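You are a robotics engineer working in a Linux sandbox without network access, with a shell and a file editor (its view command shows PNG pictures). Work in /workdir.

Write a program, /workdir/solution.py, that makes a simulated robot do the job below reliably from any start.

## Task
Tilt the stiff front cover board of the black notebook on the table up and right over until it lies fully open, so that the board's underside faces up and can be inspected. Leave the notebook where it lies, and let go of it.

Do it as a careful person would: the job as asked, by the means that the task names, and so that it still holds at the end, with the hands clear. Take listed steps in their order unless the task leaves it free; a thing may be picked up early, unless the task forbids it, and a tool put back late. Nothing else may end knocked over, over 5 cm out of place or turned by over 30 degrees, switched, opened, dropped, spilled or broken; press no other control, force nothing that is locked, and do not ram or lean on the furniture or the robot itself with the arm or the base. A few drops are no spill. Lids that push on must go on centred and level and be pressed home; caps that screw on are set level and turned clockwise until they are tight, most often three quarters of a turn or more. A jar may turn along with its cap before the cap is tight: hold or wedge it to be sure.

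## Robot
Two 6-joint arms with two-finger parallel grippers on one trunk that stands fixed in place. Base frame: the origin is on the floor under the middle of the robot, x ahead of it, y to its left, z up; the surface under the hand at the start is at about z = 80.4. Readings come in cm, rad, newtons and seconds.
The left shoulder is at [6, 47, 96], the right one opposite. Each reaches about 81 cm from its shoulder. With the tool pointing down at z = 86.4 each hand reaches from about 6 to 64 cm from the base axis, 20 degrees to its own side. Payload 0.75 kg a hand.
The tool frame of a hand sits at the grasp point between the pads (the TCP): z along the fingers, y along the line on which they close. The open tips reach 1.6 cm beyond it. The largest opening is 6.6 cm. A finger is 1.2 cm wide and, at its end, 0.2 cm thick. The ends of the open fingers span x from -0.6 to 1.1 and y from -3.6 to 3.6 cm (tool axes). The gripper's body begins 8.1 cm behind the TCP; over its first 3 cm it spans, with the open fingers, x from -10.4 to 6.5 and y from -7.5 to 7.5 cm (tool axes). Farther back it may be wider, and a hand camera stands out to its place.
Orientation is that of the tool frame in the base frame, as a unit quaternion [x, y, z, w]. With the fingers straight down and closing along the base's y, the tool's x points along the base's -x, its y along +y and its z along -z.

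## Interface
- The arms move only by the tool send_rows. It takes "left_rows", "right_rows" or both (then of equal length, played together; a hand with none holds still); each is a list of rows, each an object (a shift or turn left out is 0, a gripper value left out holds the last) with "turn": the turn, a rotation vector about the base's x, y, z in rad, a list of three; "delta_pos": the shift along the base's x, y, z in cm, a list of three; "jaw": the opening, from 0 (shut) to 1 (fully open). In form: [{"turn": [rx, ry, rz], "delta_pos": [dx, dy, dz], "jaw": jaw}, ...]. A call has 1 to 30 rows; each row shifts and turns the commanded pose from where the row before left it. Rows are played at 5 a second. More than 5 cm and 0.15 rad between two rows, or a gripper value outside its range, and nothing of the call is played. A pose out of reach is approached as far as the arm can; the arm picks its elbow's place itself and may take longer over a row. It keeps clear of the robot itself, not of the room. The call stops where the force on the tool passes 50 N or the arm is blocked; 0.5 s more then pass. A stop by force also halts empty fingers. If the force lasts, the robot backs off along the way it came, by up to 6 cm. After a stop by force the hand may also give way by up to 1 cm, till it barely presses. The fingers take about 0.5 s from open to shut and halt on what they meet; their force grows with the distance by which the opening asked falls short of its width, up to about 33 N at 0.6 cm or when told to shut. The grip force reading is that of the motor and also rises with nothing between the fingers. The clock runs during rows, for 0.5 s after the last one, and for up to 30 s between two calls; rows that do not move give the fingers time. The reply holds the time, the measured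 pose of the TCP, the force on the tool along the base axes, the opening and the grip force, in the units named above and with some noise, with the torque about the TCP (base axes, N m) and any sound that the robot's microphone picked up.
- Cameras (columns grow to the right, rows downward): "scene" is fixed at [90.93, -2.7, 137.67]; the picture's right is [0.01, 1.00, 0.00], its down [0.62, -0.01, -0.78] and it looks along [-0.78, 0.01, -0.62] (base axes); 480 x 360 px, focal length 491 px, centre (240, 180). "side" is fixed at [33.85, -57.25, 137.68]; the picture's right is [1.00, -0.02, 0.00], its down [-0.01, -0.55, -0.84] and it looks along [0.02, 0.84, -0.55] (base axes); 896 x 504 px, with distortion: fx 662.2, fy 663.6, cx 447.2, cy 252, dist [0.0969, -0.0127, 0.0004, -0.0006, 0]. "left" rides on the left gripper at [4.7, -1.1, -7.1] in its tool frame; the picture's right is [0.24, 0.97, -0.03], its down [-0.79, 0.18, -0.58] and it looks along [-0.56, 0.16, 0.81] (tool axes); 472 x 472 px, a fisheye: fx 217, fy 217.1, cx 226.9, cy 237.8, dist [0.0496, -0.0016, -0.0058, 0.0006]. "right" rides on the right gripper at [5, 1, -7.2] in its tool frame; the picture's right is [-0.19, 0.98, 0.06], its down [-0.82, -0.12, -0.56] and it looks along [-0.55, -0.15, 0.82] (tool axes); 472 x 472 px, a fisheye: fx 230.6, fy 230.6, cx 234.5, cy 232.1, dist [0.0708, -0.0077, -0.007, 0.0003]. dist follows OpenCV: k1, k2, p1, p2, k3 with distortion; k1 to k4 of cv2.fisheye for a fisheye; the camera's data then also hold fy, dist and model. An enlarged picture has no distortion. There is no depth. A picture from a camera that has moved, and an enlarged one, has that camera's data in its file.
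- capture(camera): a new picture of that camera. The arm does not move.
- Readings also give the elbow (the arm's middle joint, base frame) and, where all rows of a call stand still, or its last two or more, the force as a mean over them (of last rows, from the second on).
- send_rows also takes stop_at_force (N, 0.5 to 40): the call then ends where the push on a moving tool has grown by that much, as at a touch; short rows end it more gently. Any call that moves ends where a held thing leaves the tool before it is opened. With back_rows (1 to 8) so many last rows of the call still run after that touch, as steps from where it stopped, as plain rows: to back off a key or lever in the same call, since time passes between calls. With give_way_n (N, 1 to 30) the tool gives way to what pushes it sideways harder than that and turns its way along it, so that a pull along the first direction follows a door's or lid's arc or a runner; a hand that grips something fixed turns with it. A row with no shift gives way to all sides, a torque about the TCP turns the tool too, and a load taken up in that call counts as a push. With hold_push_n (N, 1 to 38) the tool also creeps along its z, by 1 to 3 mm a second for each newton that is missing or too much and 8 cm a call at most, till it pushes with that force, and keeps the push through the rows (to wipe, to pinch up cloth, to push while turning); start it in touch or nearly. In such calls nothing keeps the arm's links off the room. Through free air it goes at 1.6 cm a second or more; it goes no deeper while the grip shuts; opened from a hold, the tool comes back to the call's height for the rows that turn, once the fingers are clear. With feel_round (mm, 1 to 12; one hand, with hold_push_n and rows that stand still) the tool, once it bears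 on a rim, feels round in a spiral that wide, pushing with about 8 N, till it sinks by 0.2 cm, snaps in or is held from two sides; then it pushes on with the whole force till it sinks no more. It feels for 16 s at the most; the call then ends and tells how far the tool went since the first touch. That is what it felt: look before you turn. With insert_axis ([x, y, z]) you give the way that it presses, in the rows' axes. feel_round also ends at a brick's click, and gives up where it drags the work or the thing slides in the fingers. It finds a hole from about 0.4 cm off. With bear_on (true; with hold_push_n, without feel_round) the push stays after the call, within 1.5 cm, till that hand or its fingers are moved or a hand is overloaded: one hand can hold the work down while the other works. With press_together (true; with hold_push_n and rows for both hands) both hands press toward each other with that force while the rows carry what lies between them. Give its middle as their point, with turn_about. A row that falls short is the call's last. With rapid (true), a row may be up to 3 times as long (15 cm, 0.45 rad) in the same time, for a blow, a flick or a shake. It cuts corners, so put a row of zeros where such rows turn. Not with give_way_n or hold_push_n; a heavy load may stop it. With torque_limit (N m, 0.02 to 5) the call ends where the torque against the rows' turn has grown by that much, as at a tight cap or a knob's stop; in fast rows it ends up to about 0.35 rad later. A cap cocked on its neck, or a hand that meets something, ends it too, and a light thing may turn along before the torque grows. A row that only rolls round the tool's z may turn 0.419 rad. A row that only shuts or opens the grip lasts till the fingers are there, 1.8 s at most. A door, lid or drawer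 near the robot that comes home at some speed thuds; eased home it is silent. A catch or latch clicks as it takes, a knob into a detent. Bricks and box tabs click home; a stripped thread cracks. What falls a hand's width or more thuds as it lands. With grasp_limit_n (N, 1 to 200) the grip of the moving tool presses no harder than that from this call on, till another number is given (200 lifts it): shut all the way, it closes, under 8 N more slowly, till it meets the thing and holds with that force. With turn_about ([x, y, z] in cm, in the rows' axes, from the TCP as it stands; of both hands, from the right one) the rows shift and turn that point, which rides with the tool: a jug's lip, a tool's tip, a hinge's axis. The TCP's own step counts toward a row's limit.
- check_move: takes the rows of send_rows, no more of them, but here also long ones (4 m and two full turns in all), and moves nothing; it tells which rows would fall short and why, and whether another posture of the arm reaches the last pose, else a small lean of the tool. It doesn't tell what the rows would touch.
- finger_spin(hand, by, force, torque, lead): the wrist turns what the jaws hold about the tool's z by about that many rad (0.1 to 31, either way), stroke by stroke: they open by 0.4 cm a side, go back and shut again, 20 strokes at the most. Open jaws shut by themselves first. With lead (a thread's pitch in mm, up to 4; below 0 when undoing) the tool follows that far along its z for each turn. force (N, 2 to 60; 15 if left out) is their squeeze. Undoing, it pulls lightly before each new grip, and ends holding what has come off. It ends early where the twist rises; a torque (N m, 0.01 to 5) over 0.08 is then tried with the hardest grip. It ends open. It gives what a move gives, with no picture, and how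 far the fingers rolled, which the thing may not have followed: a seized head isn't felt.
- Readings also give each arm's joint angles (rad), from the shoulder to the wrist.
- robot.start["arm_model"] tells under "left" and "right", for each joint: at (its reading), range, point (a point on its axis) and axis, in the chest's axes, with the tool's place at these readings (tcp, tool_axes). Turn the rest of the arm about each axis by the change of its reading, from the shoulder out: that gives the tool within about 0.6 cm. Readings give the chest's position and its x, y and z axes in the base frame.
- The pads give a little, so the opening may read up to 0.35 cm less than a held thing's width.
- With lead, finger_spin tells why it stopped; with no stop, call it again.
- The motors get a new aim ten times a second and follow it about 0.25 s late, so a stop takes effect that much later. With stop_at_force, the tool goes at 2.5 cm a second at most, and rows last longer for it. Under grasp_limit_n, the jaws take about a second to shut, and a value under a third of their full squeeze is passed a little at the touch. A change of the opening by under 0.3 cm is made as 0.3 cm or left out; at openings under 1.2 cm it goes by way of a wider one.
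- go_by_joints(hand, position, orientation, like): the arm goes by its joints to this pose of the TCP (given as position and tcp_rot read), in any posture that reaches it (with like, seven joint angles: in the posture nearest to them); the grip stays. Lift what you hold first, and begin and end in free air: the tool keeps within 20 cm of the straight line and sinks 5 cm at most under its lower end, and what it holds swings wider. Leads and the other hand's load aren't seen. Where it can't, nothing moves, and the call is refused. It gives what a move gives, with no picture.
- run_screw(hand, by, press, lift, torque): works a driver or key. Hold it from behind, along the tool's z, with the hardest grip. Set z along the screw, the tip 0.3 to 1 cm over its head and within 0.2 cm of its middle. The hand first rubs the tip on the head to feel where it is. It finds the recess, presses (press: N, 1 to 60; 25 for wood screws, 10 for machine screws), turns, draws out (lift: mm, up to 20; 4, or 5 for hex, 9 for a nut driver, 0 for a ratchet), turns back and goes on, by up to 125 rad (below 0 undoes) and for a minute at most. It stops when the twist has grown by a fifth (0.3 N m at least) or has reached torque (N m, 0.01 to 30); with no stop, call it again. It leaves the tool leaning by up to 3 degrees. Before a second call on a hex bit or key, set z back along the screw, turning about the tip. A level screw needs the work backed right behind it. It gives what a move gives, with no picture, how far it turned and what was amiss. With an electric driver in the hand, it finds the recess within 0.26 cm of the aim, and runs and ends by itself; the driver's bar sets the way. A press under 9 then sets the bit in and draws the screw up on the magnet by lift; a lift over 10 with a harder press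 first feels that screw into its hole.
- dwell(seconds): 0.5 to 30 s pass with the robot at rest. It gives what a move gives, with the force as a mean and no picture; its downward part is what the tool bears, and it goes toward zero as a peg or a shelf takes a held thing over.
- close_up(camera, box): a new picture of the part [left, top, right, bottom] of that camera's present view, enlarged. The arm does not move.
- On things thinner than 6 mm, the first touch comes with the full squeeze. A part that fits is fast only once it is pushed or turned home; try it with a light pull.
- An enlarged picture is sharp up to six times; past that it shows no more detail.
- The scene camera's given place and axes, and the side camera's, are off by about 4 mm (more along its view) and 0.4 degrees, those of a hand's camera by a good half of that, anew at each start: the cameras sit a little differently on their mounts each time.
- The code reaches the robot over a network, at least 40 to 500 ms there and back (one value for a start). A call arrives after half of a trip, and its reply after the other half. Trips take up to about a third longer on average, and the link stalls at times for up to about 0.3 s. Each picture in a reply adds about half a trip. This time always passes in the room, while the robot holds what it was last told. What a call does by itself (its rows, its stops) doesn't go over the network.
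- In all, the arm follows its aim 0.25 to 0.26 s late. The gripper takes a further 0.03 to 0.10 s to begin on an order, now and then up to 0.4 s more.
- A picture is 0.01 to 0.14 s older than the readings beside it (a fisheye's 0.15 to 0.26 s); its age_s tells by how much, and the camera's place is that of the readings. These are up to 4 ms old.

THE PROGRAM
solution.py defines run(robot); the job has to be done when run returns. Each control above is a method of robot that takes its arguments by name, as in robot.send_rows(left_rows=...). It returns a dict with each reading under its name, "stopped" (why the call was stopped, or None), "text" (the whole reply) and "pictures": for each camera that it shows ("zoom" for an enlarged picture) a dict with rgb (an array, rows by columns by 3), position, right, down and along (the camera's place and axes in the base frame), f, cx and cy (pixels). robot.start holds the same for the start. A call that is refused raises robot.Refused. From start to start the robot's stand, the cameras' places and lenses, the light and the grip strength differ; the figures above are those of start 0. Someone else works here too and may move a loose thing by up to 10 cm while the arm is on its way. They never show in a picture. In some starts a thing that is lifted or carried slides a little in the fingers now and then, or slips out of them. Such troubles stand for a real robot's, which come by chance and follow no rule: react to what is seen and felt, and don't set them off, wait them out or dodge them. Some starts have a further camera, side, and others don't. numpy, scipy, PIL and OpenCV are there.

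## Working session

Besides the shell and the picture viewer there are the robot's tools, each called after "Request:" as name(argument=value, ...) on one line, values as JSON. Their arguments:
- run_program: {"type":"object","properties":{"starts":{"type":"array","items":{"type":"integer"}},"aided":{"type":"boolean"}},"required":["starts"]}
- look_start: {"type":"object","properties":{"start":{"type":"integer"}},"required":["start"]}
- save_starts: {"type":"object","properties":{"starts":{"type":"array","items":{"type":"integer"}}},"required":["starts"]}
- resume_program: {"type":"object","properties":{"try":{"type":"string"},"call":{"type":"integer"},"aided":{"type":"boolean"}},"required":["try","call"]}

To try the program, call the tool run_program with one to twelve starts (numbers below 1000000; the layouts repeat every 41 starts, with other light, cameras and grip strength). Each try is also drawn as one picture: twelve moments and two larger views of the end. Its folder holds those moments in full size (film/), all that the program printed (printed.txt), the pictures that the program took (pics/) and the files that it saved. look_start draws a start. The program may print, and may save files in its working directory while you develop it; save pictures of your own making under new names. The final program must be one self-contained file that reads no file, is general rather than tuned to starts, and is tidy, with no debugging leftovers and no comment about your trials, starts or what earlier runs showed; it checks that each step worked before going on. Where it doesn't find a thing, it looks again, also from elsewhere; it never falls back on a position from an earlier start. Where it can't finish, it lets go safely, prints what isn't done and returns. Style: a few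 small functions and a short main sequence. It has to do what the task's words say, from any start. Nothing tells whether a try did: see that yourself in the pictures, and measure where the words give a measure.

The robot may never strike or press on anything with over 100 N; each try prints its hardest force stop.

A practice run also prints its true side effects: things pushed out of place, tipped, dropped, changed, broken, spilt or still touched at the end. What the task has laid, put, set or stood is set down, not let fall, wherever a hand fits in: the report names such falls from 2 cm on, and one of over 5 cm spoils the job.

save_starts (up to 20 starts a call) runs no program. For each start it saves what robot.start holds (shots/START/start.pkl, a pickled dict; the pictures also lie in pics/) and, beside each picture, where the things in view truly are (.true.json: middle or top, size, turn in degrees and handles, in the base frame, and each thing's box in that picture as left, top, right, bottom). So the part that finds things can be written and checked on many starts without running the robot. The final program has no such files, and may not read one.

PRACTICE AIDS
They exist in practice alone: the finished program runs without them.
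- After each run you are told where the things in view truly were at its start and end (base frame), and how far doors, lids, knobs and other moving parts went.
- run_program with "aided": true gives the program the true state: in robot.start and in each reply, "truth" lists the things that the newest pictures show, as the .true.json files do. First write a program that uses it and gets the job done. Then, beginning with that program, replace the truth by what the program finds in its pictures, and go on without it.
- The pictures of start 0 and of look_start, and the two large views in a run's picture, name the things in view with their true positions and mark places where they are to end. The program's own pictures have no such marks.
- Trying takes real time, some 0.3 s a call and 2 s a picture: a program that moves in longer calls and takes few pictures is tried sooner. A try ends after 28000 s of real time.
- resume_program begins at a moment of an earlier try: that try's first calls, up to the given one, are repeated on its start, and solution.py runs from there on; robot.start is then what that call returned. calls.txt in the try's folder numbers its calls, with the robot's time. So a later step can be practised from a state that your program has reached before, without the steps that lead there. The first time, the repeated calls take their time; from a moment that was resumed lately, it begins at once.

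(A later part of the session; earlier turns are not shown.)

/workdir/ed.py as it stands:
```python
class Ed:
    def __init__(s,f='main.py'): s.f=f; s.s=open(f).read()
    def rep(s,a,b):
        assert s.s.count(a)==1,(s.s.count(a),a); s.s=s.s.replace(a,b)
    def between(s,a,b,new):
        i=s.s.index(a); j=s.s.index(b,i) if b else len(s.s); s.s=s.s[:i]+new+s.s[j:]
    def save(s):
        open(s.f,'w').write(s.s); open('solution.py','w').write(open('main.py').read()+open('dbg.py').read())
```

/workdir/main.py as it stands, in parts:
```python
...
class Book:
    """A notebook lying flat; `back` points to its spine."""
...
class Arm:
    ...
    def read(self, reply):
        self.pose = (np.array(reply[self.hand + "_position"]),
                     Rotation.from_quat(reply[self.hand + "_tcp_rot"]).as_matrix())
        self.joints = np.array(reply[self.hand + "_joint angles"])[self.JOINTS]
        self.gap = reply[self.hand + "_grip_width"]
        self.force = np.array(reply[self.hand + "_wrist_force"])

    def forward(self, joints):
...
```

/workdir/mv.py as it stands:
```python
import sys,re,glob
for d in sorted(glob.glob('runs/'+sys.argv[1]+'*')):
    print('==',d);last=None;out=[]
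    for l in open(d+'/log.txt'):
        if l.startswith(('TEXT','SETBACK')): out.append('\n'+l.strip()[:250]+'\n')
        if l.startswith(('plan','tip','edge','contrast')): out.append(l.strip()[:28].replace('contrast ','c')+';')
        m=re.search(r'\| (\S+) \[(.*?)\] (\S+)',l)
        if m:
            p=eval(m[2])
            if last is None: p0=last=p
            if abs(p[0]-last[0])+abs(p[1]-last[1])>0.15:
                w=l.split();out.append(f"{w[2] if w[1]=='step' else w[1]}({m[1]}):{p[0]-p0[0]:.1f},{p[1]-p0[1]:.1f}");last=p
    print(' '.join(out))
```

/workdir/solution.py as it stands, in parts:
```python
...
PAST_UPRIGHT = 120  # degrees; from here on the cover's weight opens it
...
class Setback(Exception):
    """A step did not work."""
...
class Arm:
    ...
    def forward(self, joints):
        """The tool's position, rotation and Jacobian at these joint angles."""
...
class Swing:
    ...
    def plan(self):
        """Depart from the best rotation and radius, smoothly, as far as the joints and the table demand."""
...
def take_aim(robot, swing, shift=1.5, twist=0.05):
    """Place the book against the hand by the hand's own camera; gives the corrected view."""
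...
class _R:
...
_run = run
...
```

View /workdir/runs/027_start166/pics/037_left.png

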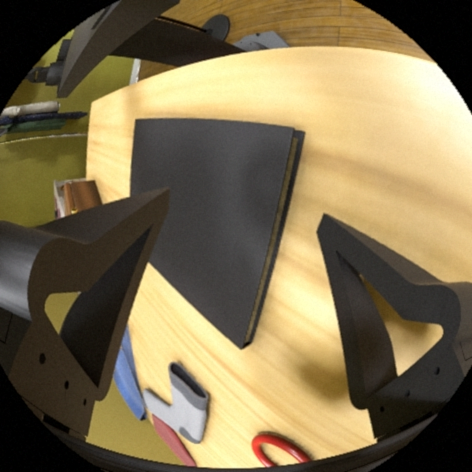

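```bash
cd /workdir && cat > noside.py <<'EOF'
def run(robot):
    r = _R(robot)
    r.start = dict(r.start); r.start['pictures'] = {k: v for k, v in r.start['pictures'].items() if k != 'side'}
    _run(r)
EOF
python - <<'EOF'
from ed import Ed
e=Ed()
e.rep("""        (p0, r0, _), (p1, r1, _) = self.forward(self.joints), self.forward(self.joints + change)
""","""        joints = np.clip(self.joints + change, *self.limits.T)
        (p0, r0, _), (p1, r1, _) = self.forward(self.joints), self.forward(joints)
""")
e.rep("""        place, rot, _ = self.arm.forward(x[:6])
        miss =""","""        place, rot, _ = self.arm.forward(x[:6])
        rot = self.skew @ rot
        miss =""")
e.rep("""    take_aim(robot, swing, shift=4.5, twist=0.2)
""","""    take_aim(robot, swing, shift=4.5, twist=0.2)
    swing.plan()
    if swing.reach < PAST_UPRIGHT:
        raise Setback("the notebook lies too far for this hand")
""")
e.save()
EOF
cat noside.py >> solution.py; python -c "import solution"
```

```text
(no output)
```

Request:
run_program(starts=[166,207,248], aided=true)

```text
start 166: the program ran to its end; ended at 148 s after 94 calls; force stops 0; side effects: none; picture: runs/028_start166/film.png
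truly, at the start (base frame, cm): notebook cover middle [40.4, 67.4, 77.7], turned to -0.0 degrees (shut 0.0, open 180.0); jewelry box lid middle [56.4, 37.2, 83.0], turned to -0.0 degrees (shut 0.0, open 102.0); jewelry box middle [56.4, 37.2, 79.3], turned 65.0 degrees; notebook middle [40.4, 67.4, 77.0], turned -179.0 degrees
truly, at the end (base frame, cm): notebook cover middle [55.3, 66.0, 77.5], turned to 179.9 degrees (shut 0.0, open 180.0); jewelry box lid middle [56.4, 37.2, 83.0], turned to -0.0 degrees (shut 0.0, open 102.0); jewelry box middle [56.4, 37.2, 79.3], turned 65.0 degrees
truly, parts that move: notebook cover turns from 0 (shut) to 180 (open) degrees: -0 at the start, -0 to 179.9 on the way, 179.9 at the end; jewelry box lid turns from 0 (shut) to 102 (open) degrees: -0 at the start, -0 to -0 on the way, -0 at the end; right table drawer slides from 0 (shut) to 320 (open) mm: 0 at the start, 0 to 0 on the way, 0 at the end
The cover lies fully open.

start 207: the program ran to its end; ended at 135 s after 89 calls; force stops 0; side effects: none; picture: runs/028_start207/film.png
truly, at the start (base frame, cm): notebook cover middle [40.4, 67.4, 77.7], turned to -0.0 degrees (shut 0.0, open 180.0); jewelry box lid middle [56.4, 37.2, 83.0], turned to -0.0 degrees (shut 0.0, open 102.0); jewelry box middle [56.5, 37.2, 79.3], turned 65.0 degrees; notebook middle [40.4, 67.4, 77.0], turned -179.0 degrees
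truly, at the end (base frame, cm): notebook cover middle [56.1, 66.2, 77.5], turned to 179.9 degrees (shut 0.0, open 180.0); jewelry box lid middle [56.4, 37.2, 83.0], turned to -0.0 degrees (shut 0.0, open 102.0); jewelry box middle [56.5, 37.2, 79.3], turned 65.0 degrees
truly, parts that move: notebook cover turns from 0 (shut) to 180 (open) degrees: -0 at the start, -0 to 179.9 on the way, 179.9 at the end; jewelry box lid turns from 0 (shut) to 102 (open) degrees: -0 at the start, -0 to -0 on the way, -0 at the end
The cover lies fully open.

start 248: the program ran to its end; ended at 130 s after 85 calls; force stops 0; side effects: none; picture: runs/028_start248/film.png
truly, at the start (base frame, cm): notebook cover middle [40.4, 67.4, 77.7], turned to -0.0 degrees (shut 0.0, open 180.0); jewelry box lid middle [56.4, 37.2, 83.0], turned to -0.0 degrees (shut 0.0, open 102.0); jewelry box middle [56.5, 37.2, 79.3], turned 65.0 degrees; notebook middle [40.4, 67.4, 77.0], turned -179.0 degrees
truly, at the end (base frame, cm): notebook cover middle [56.3, 67.1, 77.5], turned to 179.9 degrees (shut 0.0, open 180.0); jewelry box lid middle [56.4, 37.2, 83.0], turned to -0.0 degrees (shut 0.0, open 102.0); jewelry box middle [56.5, 37.2, 79.3], turned 65.0 degrees
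truly, parts that move: notebook cover turns from 0 (shut) to 180 (open) degrees: -0 at the start, -0 to 179.9 on the way, 179.9 at the end; jewelry box lid turns from 0 (shut) to 102 (open) degrees: -0 at the start, -0 to -0 on the way, -0 at the end
The cover lies fully open.
```

```bash
cd /workdir; ls runs | tail -5; for s in 166 207 248; do echo == $s; grep -E "^(found|cand|plan|tri|tip|SETB|contrast|TEXT|edge)" runs/028_start$s/log.txt | cut -c1-220; done; python mv.py 028 2>&1 | tail -20; diff main.py main_v7.py
```

```text
027_start42
027_start43
028_start166
028_start207
028_start248
== 166
tri None
tri None
tri [39.05 65.82 77.28  0.04 15.33  1.35]
found [39.05 65.82 77.28  0.04 15.33  1.35]
cand left 1 0.84 0.05
cand left -1 0.16 0.227
plan left 1 0.84 0 [0.7  0.71 0.72 0.72 0.73 0.77 0.82 0.86 0.68 0.5  0.48 0.47 0.47 0.48]
tri None
tip [ 0.22 -0.23 -0.12]
edge 0.0
contrast 48 3.63
contrast 160 3.46
contrast 180 2.25
contrast 180 0.0
contrast 180 0.0
== 207
tri None
tri [40.06 67.63 76.26  0.02 15.86  1.36]
found [40.06 67.63 76.26  0.02 15.86  1.36]
cand left 1 1.45 0.021
cand left -1 0.11 0.223
plan left 1 1.45 0 [0.7  0.72 0.73 0.74 0.75 0.77 0.82 0.86 0.68 0.5  0.48 0.46 0.46 0.46]
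tri [40.74 67.81 77.36  0.02 15.62  1.36]
tip [ 0.13 -0.14  0.02]
edge -0.04
contrast 48 4.3
contrast 160 4.27
contrast 180 3.36
contrast 180 0.0
contrast 180 0.0
== 248
tri [40.66 67.22 76.    0.01 15.87  1.36]
found [40.66 67.22 76.    0.01 15.87  1.36]
cand left 1 1.49 0.029
cand left -1 0.11 0.059
plan left 1 1.49 0 [0.71 0.72 0.73 0.74 0.75 0.77 0.82 0.86 0.67 0.5  0.49 0.47 0.46 0.46]
tri [40.9  67.36 76.6   0.01 15.81  1.36]
tip [-0.11  0.1   0.31]
edge -0.02
contrast 48 4.05
contrast 160 4.03
contrast 180 3.47
contrast 180 0.0
contrast 180 0.0
== runs/028_start166
plan left 1 0.84 0 [0.7  0.7; tip [ 0.22 -0.23 -0.12]; edge 0.0; deg28(24.9):0.0,-0.3 c48 3.63; deg160(166.6):-0.8,-1.2 c160 3.46; deg166(172.6):-0.9,-1.6 c180 2.25; c180 0.0; c180 0.0;
== runs/028_start207
plan left 1 1.45 0 [0.7  0.7; tip [ 0.13 -0.14  0.02]; edge -0.04; deg28(26.2):0.0,-0.5 c48 4.3; deg160(161.1):-0.1,-0.9 c160 4.27; deg166(166.7):-0.3,-1.1 deg166(179.9):-0.3,-1.3 c180 3.36; c180 0.0; c180 0.0;
== runs/028_start248
plan left 1 1.49 0 [0.71 0.7; tip [-0.11  0.1   0.31]; edge -0.02; c48 4.05; deg160(160.4):0.0,-0.2 c160 4.03; deg166(167.5):-0.1,-0.3 c180 3.47; c180 0.0; c180 0.0;
132,133c132
<         joints = np.clip(self.joints + change, *self.limits.T)
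<         (p0, r0, _), (p1, r1, _) = self.forward(self.joints), self.forward(joints)
---
>         (p0, r0, _), (p1, r1, _) = self.forward(self.joints), self.forward(self.joints + change)
467d465
<         rot = self.skew @ rot
593,595d590
<     swing.plan()
<     if swing.reach < PAST_UPRIGHT:
<         raise Setback("the notebook lies too far for this hand")
```

```bash
cd /workdir && cp main.py main_v8.py && cat > fault.py <<'EOF'
_n = {'find': 0, 'catch': 0}
_find, _catch = find_notebook, catch_cover
def find_notebook(robot, arms):
    book, views = _find(robot, arms); _n['find'] += 1
    if _n['find'] == 1: book = Book(*(book.values + [2, 6, 0, 0.1, 0, 0]))
    return book, views
def catch_cover(robot, swing, deeper):
    _n['catch'] += 1
    _catch(robot, swing, -1.0 if _n['catch'] == 1 else deeper)
EOF
cat main.py dbg.py fault.py > solution.py; python -c "import solution"
```

```text
(no output)
```

Request:
run_program(starts=[1,8,125], aided=true)

```text
start 1: the program ran to its end; ended at 232 s after 186 calls; force stops 0; side effects: none; picture: runs/029_start1/film.png
truly, at the start (base frame, cm): notebook cover middle [31.5, -0.1, 73.1], turned to -0.0 degrees (shut 0.0, open 180.0); notebook middle [31.5, -0.1, 72.5], turned -173.0 degrees; red bangle middle [48.8, 20.6, 72.6], turned 97.0 degrees; jewelry box lid middle [52.5, -30.9, 78.3], turned to -0.0 degrees (shut 0.0, open 102.0); jewelry box middle [52.6, -30.9, 74.8], turned 82.0 degrees; gray sock middle [67.8, 3.8, 72.8], its own corners (two of the hem, then the upper outer ends) [[82.7, -6.7, 73.1], [70.4, 11.2, 72.8], [50.7, 9.4, 72.8], [51.5, 2.8, 73.1]], the middle of its top edge [73.4, 1.8, 72.3], 100% lying open
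truly, at the end (base frame, cm): notebook cover middle [45.2, 0.3, 73.0], turned to 179.6 degrees (shut 0.0, open 180.0); jewelry box lid middle [52.5, -30.9, 78.3], turned to -0.0 degrees (shut 0.0, open 102.0); jewelry box middle [52.6, -30.9, 74.8], turned 82.0 degrees; red bangle middle [48.8, 20.6, 72.6], turned 97.0 degrees
truly, parts that move: notebook cover turns from 0 (shut) to 180 (open) degrees: -0 at the start, -0 to 179.6 on the way, 179.6 at the end; jewelry box lid turns from 0 (shut) to 102 (open) degrees: -0 at the start, -0 to -0 on the way, -0 at the end
Setback: the notebook is not where it was seen.
Setback: the cover did not come along with the fingers.
The cover lies fully open.

start 8: the program ran to its end; ended at 271 s after 197 calls; force stops 0; side effects: none; picture: runs/029_start8/film.png
truly, at the start (base frame, cm): notebook cover middle [43.0, 5.7, 81.5], turned to -0.0 degrees (shut 0.0, open 180.0); notebook middle [43.0, 5.7, 80.8], turned 173.0 degrees; jewelry box lid middle [54.4, -31.9, 87.3], turned to -0.0 degrees (shut 0.0, open 102.0); jewelry box middle [54.4, -31.9, 83.3], turned 106.0 degrees; right table drawer middle [45.5, 3.3, 68.8], slid to 3.82 (shut 0.0, open 34.3); red bangle middle [67.2, 23.7, 80.8], turned 83.0 degrees
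truly, at the end (base frame, cm): notebook cover middle [59.1, 3.6, 81.3], turned to 179.9 degrees (shut 0.0, open 180.0); jewelry box lid middle [54.4, -31.9, 87.3], turned to -0.0 degrees (shut 0.0, open 102.0); jewelry box middle [54.4, -31.9, 83.3], turned 106.0 degrees; notebook middle [42.1, 4.7, 80.8], turned 176.0 degrees
truly, parts that move: notebook cover turns from 0 (shut) to 180 (open) degrees: -0 at the start, -0 to 179.9 on the way, 179.9 at the end; jewelry box lid turns from 0 (shut) to 102 (open) degrees: -0 at the start, -0 to -0 on the way, -0 at the end; right table drawer slides from 0 (shut) to 343 (open) mm: 38.2 at the start, 38.2 to 38.2 on the way, 38.2 at the end
Setback: the notebook is not where it was seen.
Setback: the cover did not come along with the fingers.
The cover lies fully open.

start 125: the program ran to its end; ended at 300 s after 187 calls; force stops 0; side effects: none; picture: runs/029_start125/film.png
truly, at the start (base frame, cm): notebook cover middle [40.4, 67.4, 77.7], turned to -0.0 degrees (shut 0.0, open 180.0); jewelry box lid middle [56.4, 37.2, 83.0], turned to -0.0 degrees (shut 0.0, open 102.0); jewelry box middle [56.4, 37.2, 79.3], turned 65.0 degrees; notebook middle [40.4, 67.4, 77.0], turned -179.0 degrees
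truly, at the end (base frame, cm): notebook cover middle [56.2, 66.0, 77.5], turned to 179.9 degrees (shut 0.0, open 180.0); jewelry box lid middle [56.4, 37.2, 83.0], turned to -0.0 degrees (shut 0.0, open 102.0); jewelry box middle [56.4, 37.2, 79.3], turned 65.0 degrees
truly, parts that move: notebook cover turns from 0 (shut) to 180 (open) degrees: -0 at the start, -0 to 179.9 on the way, 179.9 at the end; jewelry box lid turns from 0 (shut) to 102 (open) degrees: -0 at the start, -0 to -0 on the way, -0 at the end
Setback: the notebook is not where it was seen.
Setback: the cover did not come along with the fingers.
The cover lies fully open.
```

```bash
cd /workdir && python - <<'EOF'
from ed import Ed
e=Ed()
e.rep("""        self.force = np.array(reply[self.hand + "_wrist_force"])
""","")
e.save()
d=open('dbg.py').read().replace("a.force","np.array(a.robot.last[a.hand+'_wrist_force'])")
open('dbg.py','w').write(d)
EOF
cp main.py solution.py
python - <<'EOF'
import re,ast,collections
s=open('/workdir/solution.py').read()
print('lines',s.count('\n'),'long',[i+1 for i,l in enumerate(s.split('\n')) if len(l)>120])
t=ast.parse(s)
stores=collections.Counter();loads=collections.Counter()
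for n in ast.walk(t):
    if isinstance(n,ast.Name): (stores if isinstance(n.ctx,ast.Store) else loads)[n.id]+=1
    if isinstance(n,ast.Attribute): (stores if isinstance(n.ctx,ast.Store) else loads)[n.attr]+=1
    if isinstance(n,(ast.FunctionDef,ast.ClassDef)): stores[n.name]+=1
    if isinstance(n,ast.arg): stores[n.arg]+=1
print('unused',[k for k in stores if not loads[k]])
print(re.findall(r'truth|open\(|pickle|imwrite|debug|trial',s))
print(max((n.end_lineno-n.lineno+1,n.name) for n in ast.walk(t) if isinstance(n,ast.FunctionDef)))
EOF
python -m pyflakes solution.py 2>&1 | head; python -c "import solution"; for s in 4100 4101 4102; do echo $((s%41)); done
```

```text
lines 687 long []
unused ['run', '__init__', '_']
['open(', 'open(']
(21, 'dark_outlines')
python3.13: No module named pyflakes
0
1
2
```

Request:
run_program(starts=[4100,4101,4102,4103,4104,4105,4106,4107,4108,4109,4110,4111], aided=false)

```text
start 4100: the program ran to its end; ended at 116 s after 95 calls; force stops 0; side effects: none; picture: runs/030_start4100/film.png
truly, at the start (base frame, cm): notebook cover middle [40.0, -0.1, 81.6], turned to -0.0 degrees (shut 0.0, open 180.0); notebook middle [40.0, -0.1, 81.0], turned -177.0 degrees; red bangle middle [60.7, 21.4, 81.1], turned 93.0 degrees; right table drawer middle [46.5, -1.9, 69.1], slid to -0.0 (shut 0.0, open 34.0); jewelry box lid middle [57.6, -31.5, 87.4], turned to -0.0 degrees (shut 0.0, open 102.0); jewelry box middle [57.7, -31.5, 83.5], turned 97.0 degrees
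truly, at the end (base frame, cm): notebook cover middle [55.2, -0.2, 81.5], turned to 179.4 degrees (shut 0.0, open 180.0); jewelry box lid middle [57.6, -31.5, 87.4], turned to -0.0 degrees (shut 0.0, open 102.0); jewelry box middle [57.7, -31.5, 83.5], turned 97.0 degrees; red bangle middle [60.7, 21.4, 81.1], turned 93.0 degrees; notebook middle [39.8, -1.1, 81.0], turned -177.0 degrees
truly, parts that move: notebook cover turns from 0 (shut) to 180 (open) degrees: -0 at the start, -0 to 179.5 on the way, 179.4 at the end; right table drawer slides from 0 (shut) to 340 (open) mm: -0 at the start, -0 to -0 on the way, -0 at the end; jewelry box lid turns from 0 (shut) to 102 (open) degrees: -0 at the start, -0 to -0 on the way, -0 at the end
The cover lies fully open.

start 4101: the program ran to its end; ended at 121 s after 95 calls; force stops 0; side effects: none; picture: runs/030_start4101/film.png
truly, at the start (base frame, cm): notebook cover middle [31.5, -0.2, 73.1], turned to -0.0 degrees (shut 0.0, open 180.0); notebook middle [31.5, -0.2, 72.5], turned -173.0 degrees; red bangle middle [48.8, 20.6, 72.6], turned 97.0 degrees; jewelry box lid middle [52.5, -30.9, 78.3], turned to -0.0 degrees (shut 0.0, open 102.0); jewelry box middle [52.5, -30.9, 74.8], turned 82.0 degrees; gray sock middle [67.8, 3.7, 72.8], its own corners (two of the hem, then the upper outer ends) [[82.7, -6.7, 73.1], [70.4, 11.1, 72.8], [50.7, 9.4, 72.8], [51.5, 2.8, 73.1]], the middle of its top edge [73.4, 1.7, 72.3], 100% lying open
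truly, at the end (base frame, cm): notebook cover middle [45.7, 1.4, 73.0], turned to 179.6 degrees (shut 0.0, open 180.0); jewelry box lid middle [52.5, -30.9, 78.3], turned to -0.0 degrees (shut 0.0, open 102.0); jewelry box middle [52.5, -30.9, 74.8], turned 82.0 degrees; red bangle middle [48.8, 20.6, 72.6], turned 97.0 degrees
truly, parts that move: notebook cover turns from 0 (shut) to 180 (open) degrees: -0 at the start, -0 to 179.6 on the way, 179.6 at the end; jewelry box lid turns from 0 (shut) to 102 (open) degrees: -0 at the start, -0 to -0 on the way, -0 at the end
The cover lies fully open.

start 4102: the program ran to its end; ended at 127 s after 89 calls; force stops 0; side effects: none; picture: runs/030_start4102/film.png
truly, at the start (base frame, cm): notebook cover middle [40.4, 67.4, 77.7], turned to -0.0 degrees (shut 0.0, open 180.0); notebook middle [40.4, 67.4, 77.0], turned -179.0 degrees; jewelry box lid middle [56.4, 37.2, 83.0], turned to -0.0 degrees (shut 0.0, open 102.0); jewelry box middle [56.5, 37.2, 79.3], turned 65.0 degrees
truly, at the end (base frame, cm): notebook cover middle [56.0, 66.2, 77.5], turned to 179.9 degrees (shut 0.0, open 180.0); jewelry box lid middle [56.4, 37.2, 83.0], turned to -0.0 degrees (shut 0.0, open 102.0); jewelry box middle [56.5, 37.2, 79.3], turned 65.0 degrees
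truly, parts that move: notebook cover turns from 0 (shut) to 180 (open) degrees: -0 at the start, -0 to 179.9 on the way, 179.9 at the end; jewelry box lid turns from 0 (shut) to 102 (open) degrees: -0 at the start, -0 to -0 on the way, -0 at the end
The cover lies fully open.

start 4103: the program ran to its end; ended at 109 s after 93 calls; force stops 0; side effects: none; picture: runs/030_start4103/film.png
truly, at the start (base frame, cm): notebook cover middle [35.5, -5.0, 77.1], turned to -0.0 degrees (shut 0.0, open 180.0); notebook middle [35.5, -5.0, 76.5], turned -178.0 degrees; red bangle middle [55.0, 15.2, 76.5], turned 92.0 degrees; jewelry box lid middle [56.3, -38.8, 82.5], turned to -0.0 degrees (shut 0.0, open 102.0); jewelry box middle [56.3, -38.7, 78.9], turned 98.0 degrees
truly, at the end (base frame, cm): notebook cover middle [50.3, -4.7, 77.0], turned to 179.7 degrees (shut 0.0, open 180.0); jewelry box lid middle [56.3, -38.8, 82.5], turned to -0.0 degrees (shut 0.0, open 102.0); jewelry box middle [56.3, -38.7, 78.9], turned 98.0 degrees; notebook middle [35.1, -5.9, 76.5], turned -176.0 degrees; red bangle middle [55.0, 15.2, 76.5], turned 92.0 degrees
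truly, parts that move: notebook cover turns from 0 (shut) to 180 (open) degrees: -0 at the start, -0 to 179.7 on the way, 179.7 at the end; jewelry box lid turns from 0 (shut) to 102 (open) degrees: -0 at the start, -0 to -0 on the way, -0 at the end
The cover lies fully open.

start 4104: the program ran to its end; ended at 132 s after 97 calls; force stops 0; side effects: none; picture: runs/030_start4104/film.png
truly, at the start (base frame, cm): notebook cover middle [38.8, 3.9, 83.2], turned to -0.0 degrees (shut 0.0, open 180.0); notebook middle [38.8, 3.9, 82.5], turned 178.0 degrees; jewelry box lid middle [53.7, -29.6, 89.0], turned to -0.0 degrees (shut 0.0, open 102.0); jewelry box middle [53.7, -29.6, 85.1], turned 89.0 degrees; right table drawer middle [40.2, 1.8, 70.5], slid to 5.09 (shut 0.0, open 34.3); red bangle middle [61.2, 24.0, 82.6], turned 88.0 degrees
truly, at the end (base frame, cm): notebook cover middle [54.7, 3.2, 83.1], turned to 179.5 degrees (shut 0.0, open 180.0); jewelry box lid middle [53.7, -29.6, 89.0], turned to -0.0 degrees (shut 0.0, open 102.0); jewelry box middle [53.7, -29.6, 85.1], turned 89.0 degrees; notebook middle [38.5, 3.5, 82.5], turned 179.0 degrees; red bangle middle [61.2, 24.0, 82.6], turned 88.0 degrees
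truly, parts that move: notebook cover turns from 0 (shut) to 180 (open) degrees: -0 at the start, -0 to 179.5 on the way, 179.5 at the end; jewelry box lid turns from 0 (shut) to 102 (open) degrees: -0 at the start, -0 to -0 on the way, -0 at the end; right table drawer slides from 0 (shut) to 343 (open) mm: 50.9 at the start, 50.9 to 50.9 on the way, 50.9 at the end
The cover lies fully open.

start 4105: the program ran to its end; ended at 111 s after 99 calls; force stops 0; side effects: none; picture: runs/030_start4105/film.png
truly, at the start (base frame, cm): notebook cover middle [42.6, 5.7, 83.1], turned to -0.0 degrees (shut 0.0, open 180.0); notebook middle [42.6, 5.7, 82.4], turned -175.0 degrees; red bangle middle [62.7, 28.6, 82.5], turned 95.0 degrees; jewelry box lid middle [61.8, -26.3, 89.0], turned to -0.0 degrees (shut 0.0, open 102.0); jewelry box middle [61.8, -26.3, 85.1], turned 64.0 degrees
truly, at the end (base frame, cm): notebook cover middle [57.7, 6.2, 82.9], turned to 179.7 degrees (shut 0.0, open 180.0); jewelry box lid middle [61.8, -26.3, 89.0], turned to -0.0 degrees (shut 0.0, open 102.0); notebook middle [42.7, 4.9, 82.4], turned -175.0 degrees; jewelry box middle [61.8, -26.3, 85.1], turned 64.0 degrees; red bangle middle [62.7, 28.6, 82.5], turned 95.0 degrees
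truly, parts that move: notebook cover turns from 0 (shut) to 180 (open) degrees: -0 at the start, -0 to 179.7 on the way, 179.7 at the end; jewelry box lid turns from 0 (shut) to 102 (open) degrees: -0 at the start, -0 to -0 on the way, -0 at the end; right table drawer slides from 0 (shut) to 346 (open) mm: -0 at the start, -0 to -0 on the way, -0 at the end
The cover lies fully open.

start 4106: the program ran to its end; ended at 117 s after 94 calls; force stops 0; side effects: none; picture: runs/030_start4106/film.png
truly, at the start (base frame, cm): notebook cover middle [40.1, -0.4, 80.9], turned to -0.0 degrees (shut 0.0, open 180.0); notebook middle [40.1, -0.4, 80.3], turned 179.0 degrees; jewelry box lid middle [55.6, -38.1, 86.7], turned to -0.0 degrees (shut 0.0, open 102.0); red bangle middle [62.2, 19.6, 80.4], turned 89.0 degrees; jewelry box middle [55.6, -38.1, 82.8], turned 102.0 degrees
truly, at the end (base frame, cm): notebook cover middle [55.2, -0.9, 80.8], turned to 179.3 degrees (shut 0.0, open 180.0); jewelry box lid middle [55.6, -38.1, 86.7], turned to -0.0 degrees (shut 0.0, open 102.0); jewelry box middle [55.6, -38.1, 82.8], turned 102.0 degrees; notebook middle [40.1, -0.5, 80.3], turned 179.0 degrees; red bangle middle [62.2, 19.6, 80.4], turned 89.0 degrees
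truly, parts that move: notebook cover turns from 0 (shut) to 180 (open) degrees: -0 at the start, -0 to 179.3 on the way, 179.3 at the end; jewelry box lid turns from 0 (shut) to 102 (open) degrees: -0 at the start, -0 to -0 on the way, -0 at the end
The cover lies fully open.

start 4107: the program ran to its end; ended at 130 s after 92 calls; force stops 0; side effects: none; picture: runs/030_start4107/film.png
truly, at the start (base frame, cm): notebook cover middle [30.8, 2.2, 75.5], turned to -0.0 degrees (shut 0.0, open 180.0); notebook middle [30.8, 2.2, 74.8], turned -174.0 degrees; red bangle middle [48.8, 23.5, 74.9], turned 96.0 degrees; jewelry box lid middle [46.4, -29.1, 80.8], turned to -0.0 degrees (shut 0.0, open 102.0); jewelry box middle [46.5, -29.1, 77.2], turned 121.0 degrees
truly, at the end (base frame, cm): notebook cover middle [46.3, 3.2, 75.3], turned to 179.9 degrees (shut 0.0, open 180.0); jewelry box lid middle [46.4, -29.1, 80.8], turned to -0.0 degrees (shut 0.0, open 102.0); jewelry box middle [46.5, -29.1, 77.2], turned 121.0 degrees; red bangle middle [48.8, 23.5, 74.9], turned 96.0 degrees; notebook middle [30.8, 1.2, 74.8], turned -173.0 degrees
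truly, parts that move: notebook cover turns from 0 (shut) to 180 (open) degrees: -0 at the start, -0 to 179.9 on the way, 179.9 at the end; jewelry box lid turns from 0 (shut) to 102 (open) degrees: -0 at the start, -0 to -0 on the way, -0 at the end
The cover lies fully open.

start 4108: the program ran to its end; ended at 134 s after 101 calls; force stops 0; side effects: none; picture: runs/030_start4108/film.png
truly, at the start (base frame, cm): notebook cover middle [43.0, 5.7, 81.5], turned to -0.0 degrees (shut 0.0, open 180.0); notebook middle [43.0, 5.7, 80.8], turned 173.0 degrees; jewelry box lid middle [54.4, -31.9, 87.3], turned to -0.0 degrees (shut 0.0, open 102.0); jewelry box middle [54.4, -31.9, 83.3], turned 106.0 degrees; right table drawer middle [45.5, 3.3, 68.8], slid to 3.82 (shut 0.0, open 34.3); red bangle middle [67.2, 23.7, 80.8], turned 83.0 degrees
truly, at the end (base frame, cm): notebook cover middle [59.3, 3.4, 81.3], turned to 179.9 degrees (shut 0.0, open 180.0); jewelry box lid middle [54.4, -31.9, 87.3], turned to -0.0 degrees (shut 0.0, open 102.0); jewelry box middle [54.4, -31.9, 83.3], turned 106.0 degrees; notebook middle [42.3, 5.1, 80.8], turned 174.0 degrees
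truly, parts that move: notebook cover turns from 0 (shut) to 180 (open) degrees: -0 at the start, -0 to 179.9 on the way, 179.9 at the end; jewelry box lid turns from 0 (shut) to 102 (open) degrees: -0 at the start, -0 to -0 on the way, -0 at the end; right table drawer slides from 0 (shut) to 343 (open) mm: 38.2 at the start, 38.2 to 38.2 on the way, 38.2 at the end
The cover lies fully open.

start 4109: the program ran to its end; ended at 121 s after 92 calls; force stops 0; side effects: none; picture: runs/030_start4109/film.png
truly, at the start (base frame, cm): notebook cover middle [41.8, -8.3, 83.1], turned to -0.0 degrees (shut 0.0, open 180.0); jewelry box lid middle [54.9, -40.0, 89.0], turned to -0.0 degrees (shut 0.0, open 102.0); jewelry box middle [54.9, -40.0, 85.0], turned 50.0 degrees; notebook middle [41.8, -8.3, 82.4], turned 174.0 degrees; right table drawer middle [48.1, -11.1, 70.2], slid to -0.0 (shut 0.0, open 34.7)
truly, at the end (base frame, cm): notebook cover middle [57.4, -10.3, 83.0], turned to 179.3 degrees (shut 0.0, open 180.0); jewelry box lid middle [54.9, -40.0, 89.0], turned to -0.0 degrees (shut 0.0, open 102.0); notebook middle [41.8, -8.6, 82.4], turned 174.0 degrees; jewelry box middle [54.9, -40.0, 85.0], turned 50.0 degrees
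truly, parts that move: notebook cover turns from 0 (shut) to 180 (open) degrees: -0 at the start, -0 to 179.3 on the way, 179.3 at the end; jewelry box lid turns from 0 (shut) to 102 (open) degrees: -0 at the start, -0 to -0 on the way, -0 at the end; right table drawer slides from 0 (shut) to 347 (open) mm: -0 at the start, -0 to -0 on the way, -0 at the end
The cover lies fully open.

start 4110: the program ran to its end; ended at 130 s after 97 calls; force stops 0; side effects: none; picture: runs/030_start4110/film.png
truly, at the start (base frame, cm): notebook cover middle [37.3, 3.5, 85.4], turned to -0.0 degrees (shut 0.0, open 180.0); notebook middle [37.3, 3.5, 84.7], turned 179.0 degrees; red bangle middle [60.3, 24.8, 84.8], turned 89.0 degrees; jewelry box lid middle [58.7, -28.9, 91.5], turned to -0.0 degrees (shut 0.0, open 102.0); jewelry box middle [58.7, -28.9, 87.4], turned 89.0 degrees
truly, at the end (base frame, cm): notebook cover middle [53.2, 2.4, 85.3], turned to 179.3 degrees (shut 0.0, open 180.0); jewelry box lid middle [58.7, -28.9, 91.5], turned to -0.0 degrees (shut 0.0, open 102.0); jewelry box middle [58.7, -28.9, 87.4], turned 89.0 degrees; red bangle middle [60.3, 24.8, 84.8], turned 89.0 degrees; notebook middle [37.2, 2.5, 84.7], turned 180.0 degrees
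truly, parts that move: notebook cover turns from 0 (shut) to 180 (open) degrees: -0 at the start, -0 to 179.3 on the way, 179.3 at the end; jewelry box lid turns from 0 (shut) to 102 (open) degrees: -0 at the start, -0 to -0 on the way, -0 at the end
The cover lies fully open.

start 4111: the program ran to its end; ended at 141 s after 89 calls; force stops 0; side effects: none; picture: runs/030_start4111/film.png
truly, at the start (base frame, cm): notebook cover middle [42.9, -7.2, 82.0], turned to -0.0 degrees (shut 0.0, open 180.0); notebook middle [42.9, -7.2, 81.3], turned 173.0 degrees; jewelry box lid middle [55.7, -40.4, 87.7], turned to -0.0 degrees (shut 0.0, open 102.0); right table drawer middle [46.0, -9.7, 69.3], slid to 3.15 (shut 0.0, open 34.2); jewelry box middle [55.7, -40.4, 83.8], turned 45.0 degrees; red bangle middle [67.0, 10.8, 81.3], turned 83.0 degrees
truly, at the end (base frame, cm): notebook cover middle [59.8, -11.1, 81.8], turned to 179.9 degrees (shut 0.0, open 180.0); jewelry box lid middle [55.7, -40.4, 87.7], turned to -0.0 degrees (shut 0.0, open 102.0); notebook middle [42.6, -9.8, 81.3], turned 175.0 degrees; jewelry box middle [55.7, -40.4, 83.8], turned 45.0 degrees
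truly, parts that move: notebook cover turns from 0 (shut) to 180 (open) degrees: -0 at the start, -0 to 179.9 on the way, 179.9 at the end; jewelry box lid turns from 0 (shut) to 102 (open) degrees: -0 at the start, -0 to -0 on the way, -0 at the end; right table drawer slides from 0 (shut) to 342 (open) mm: 31.5 at the start, 31.5 to 31.5 on the way, 31.5 at the end
The cover lies fully open.
```

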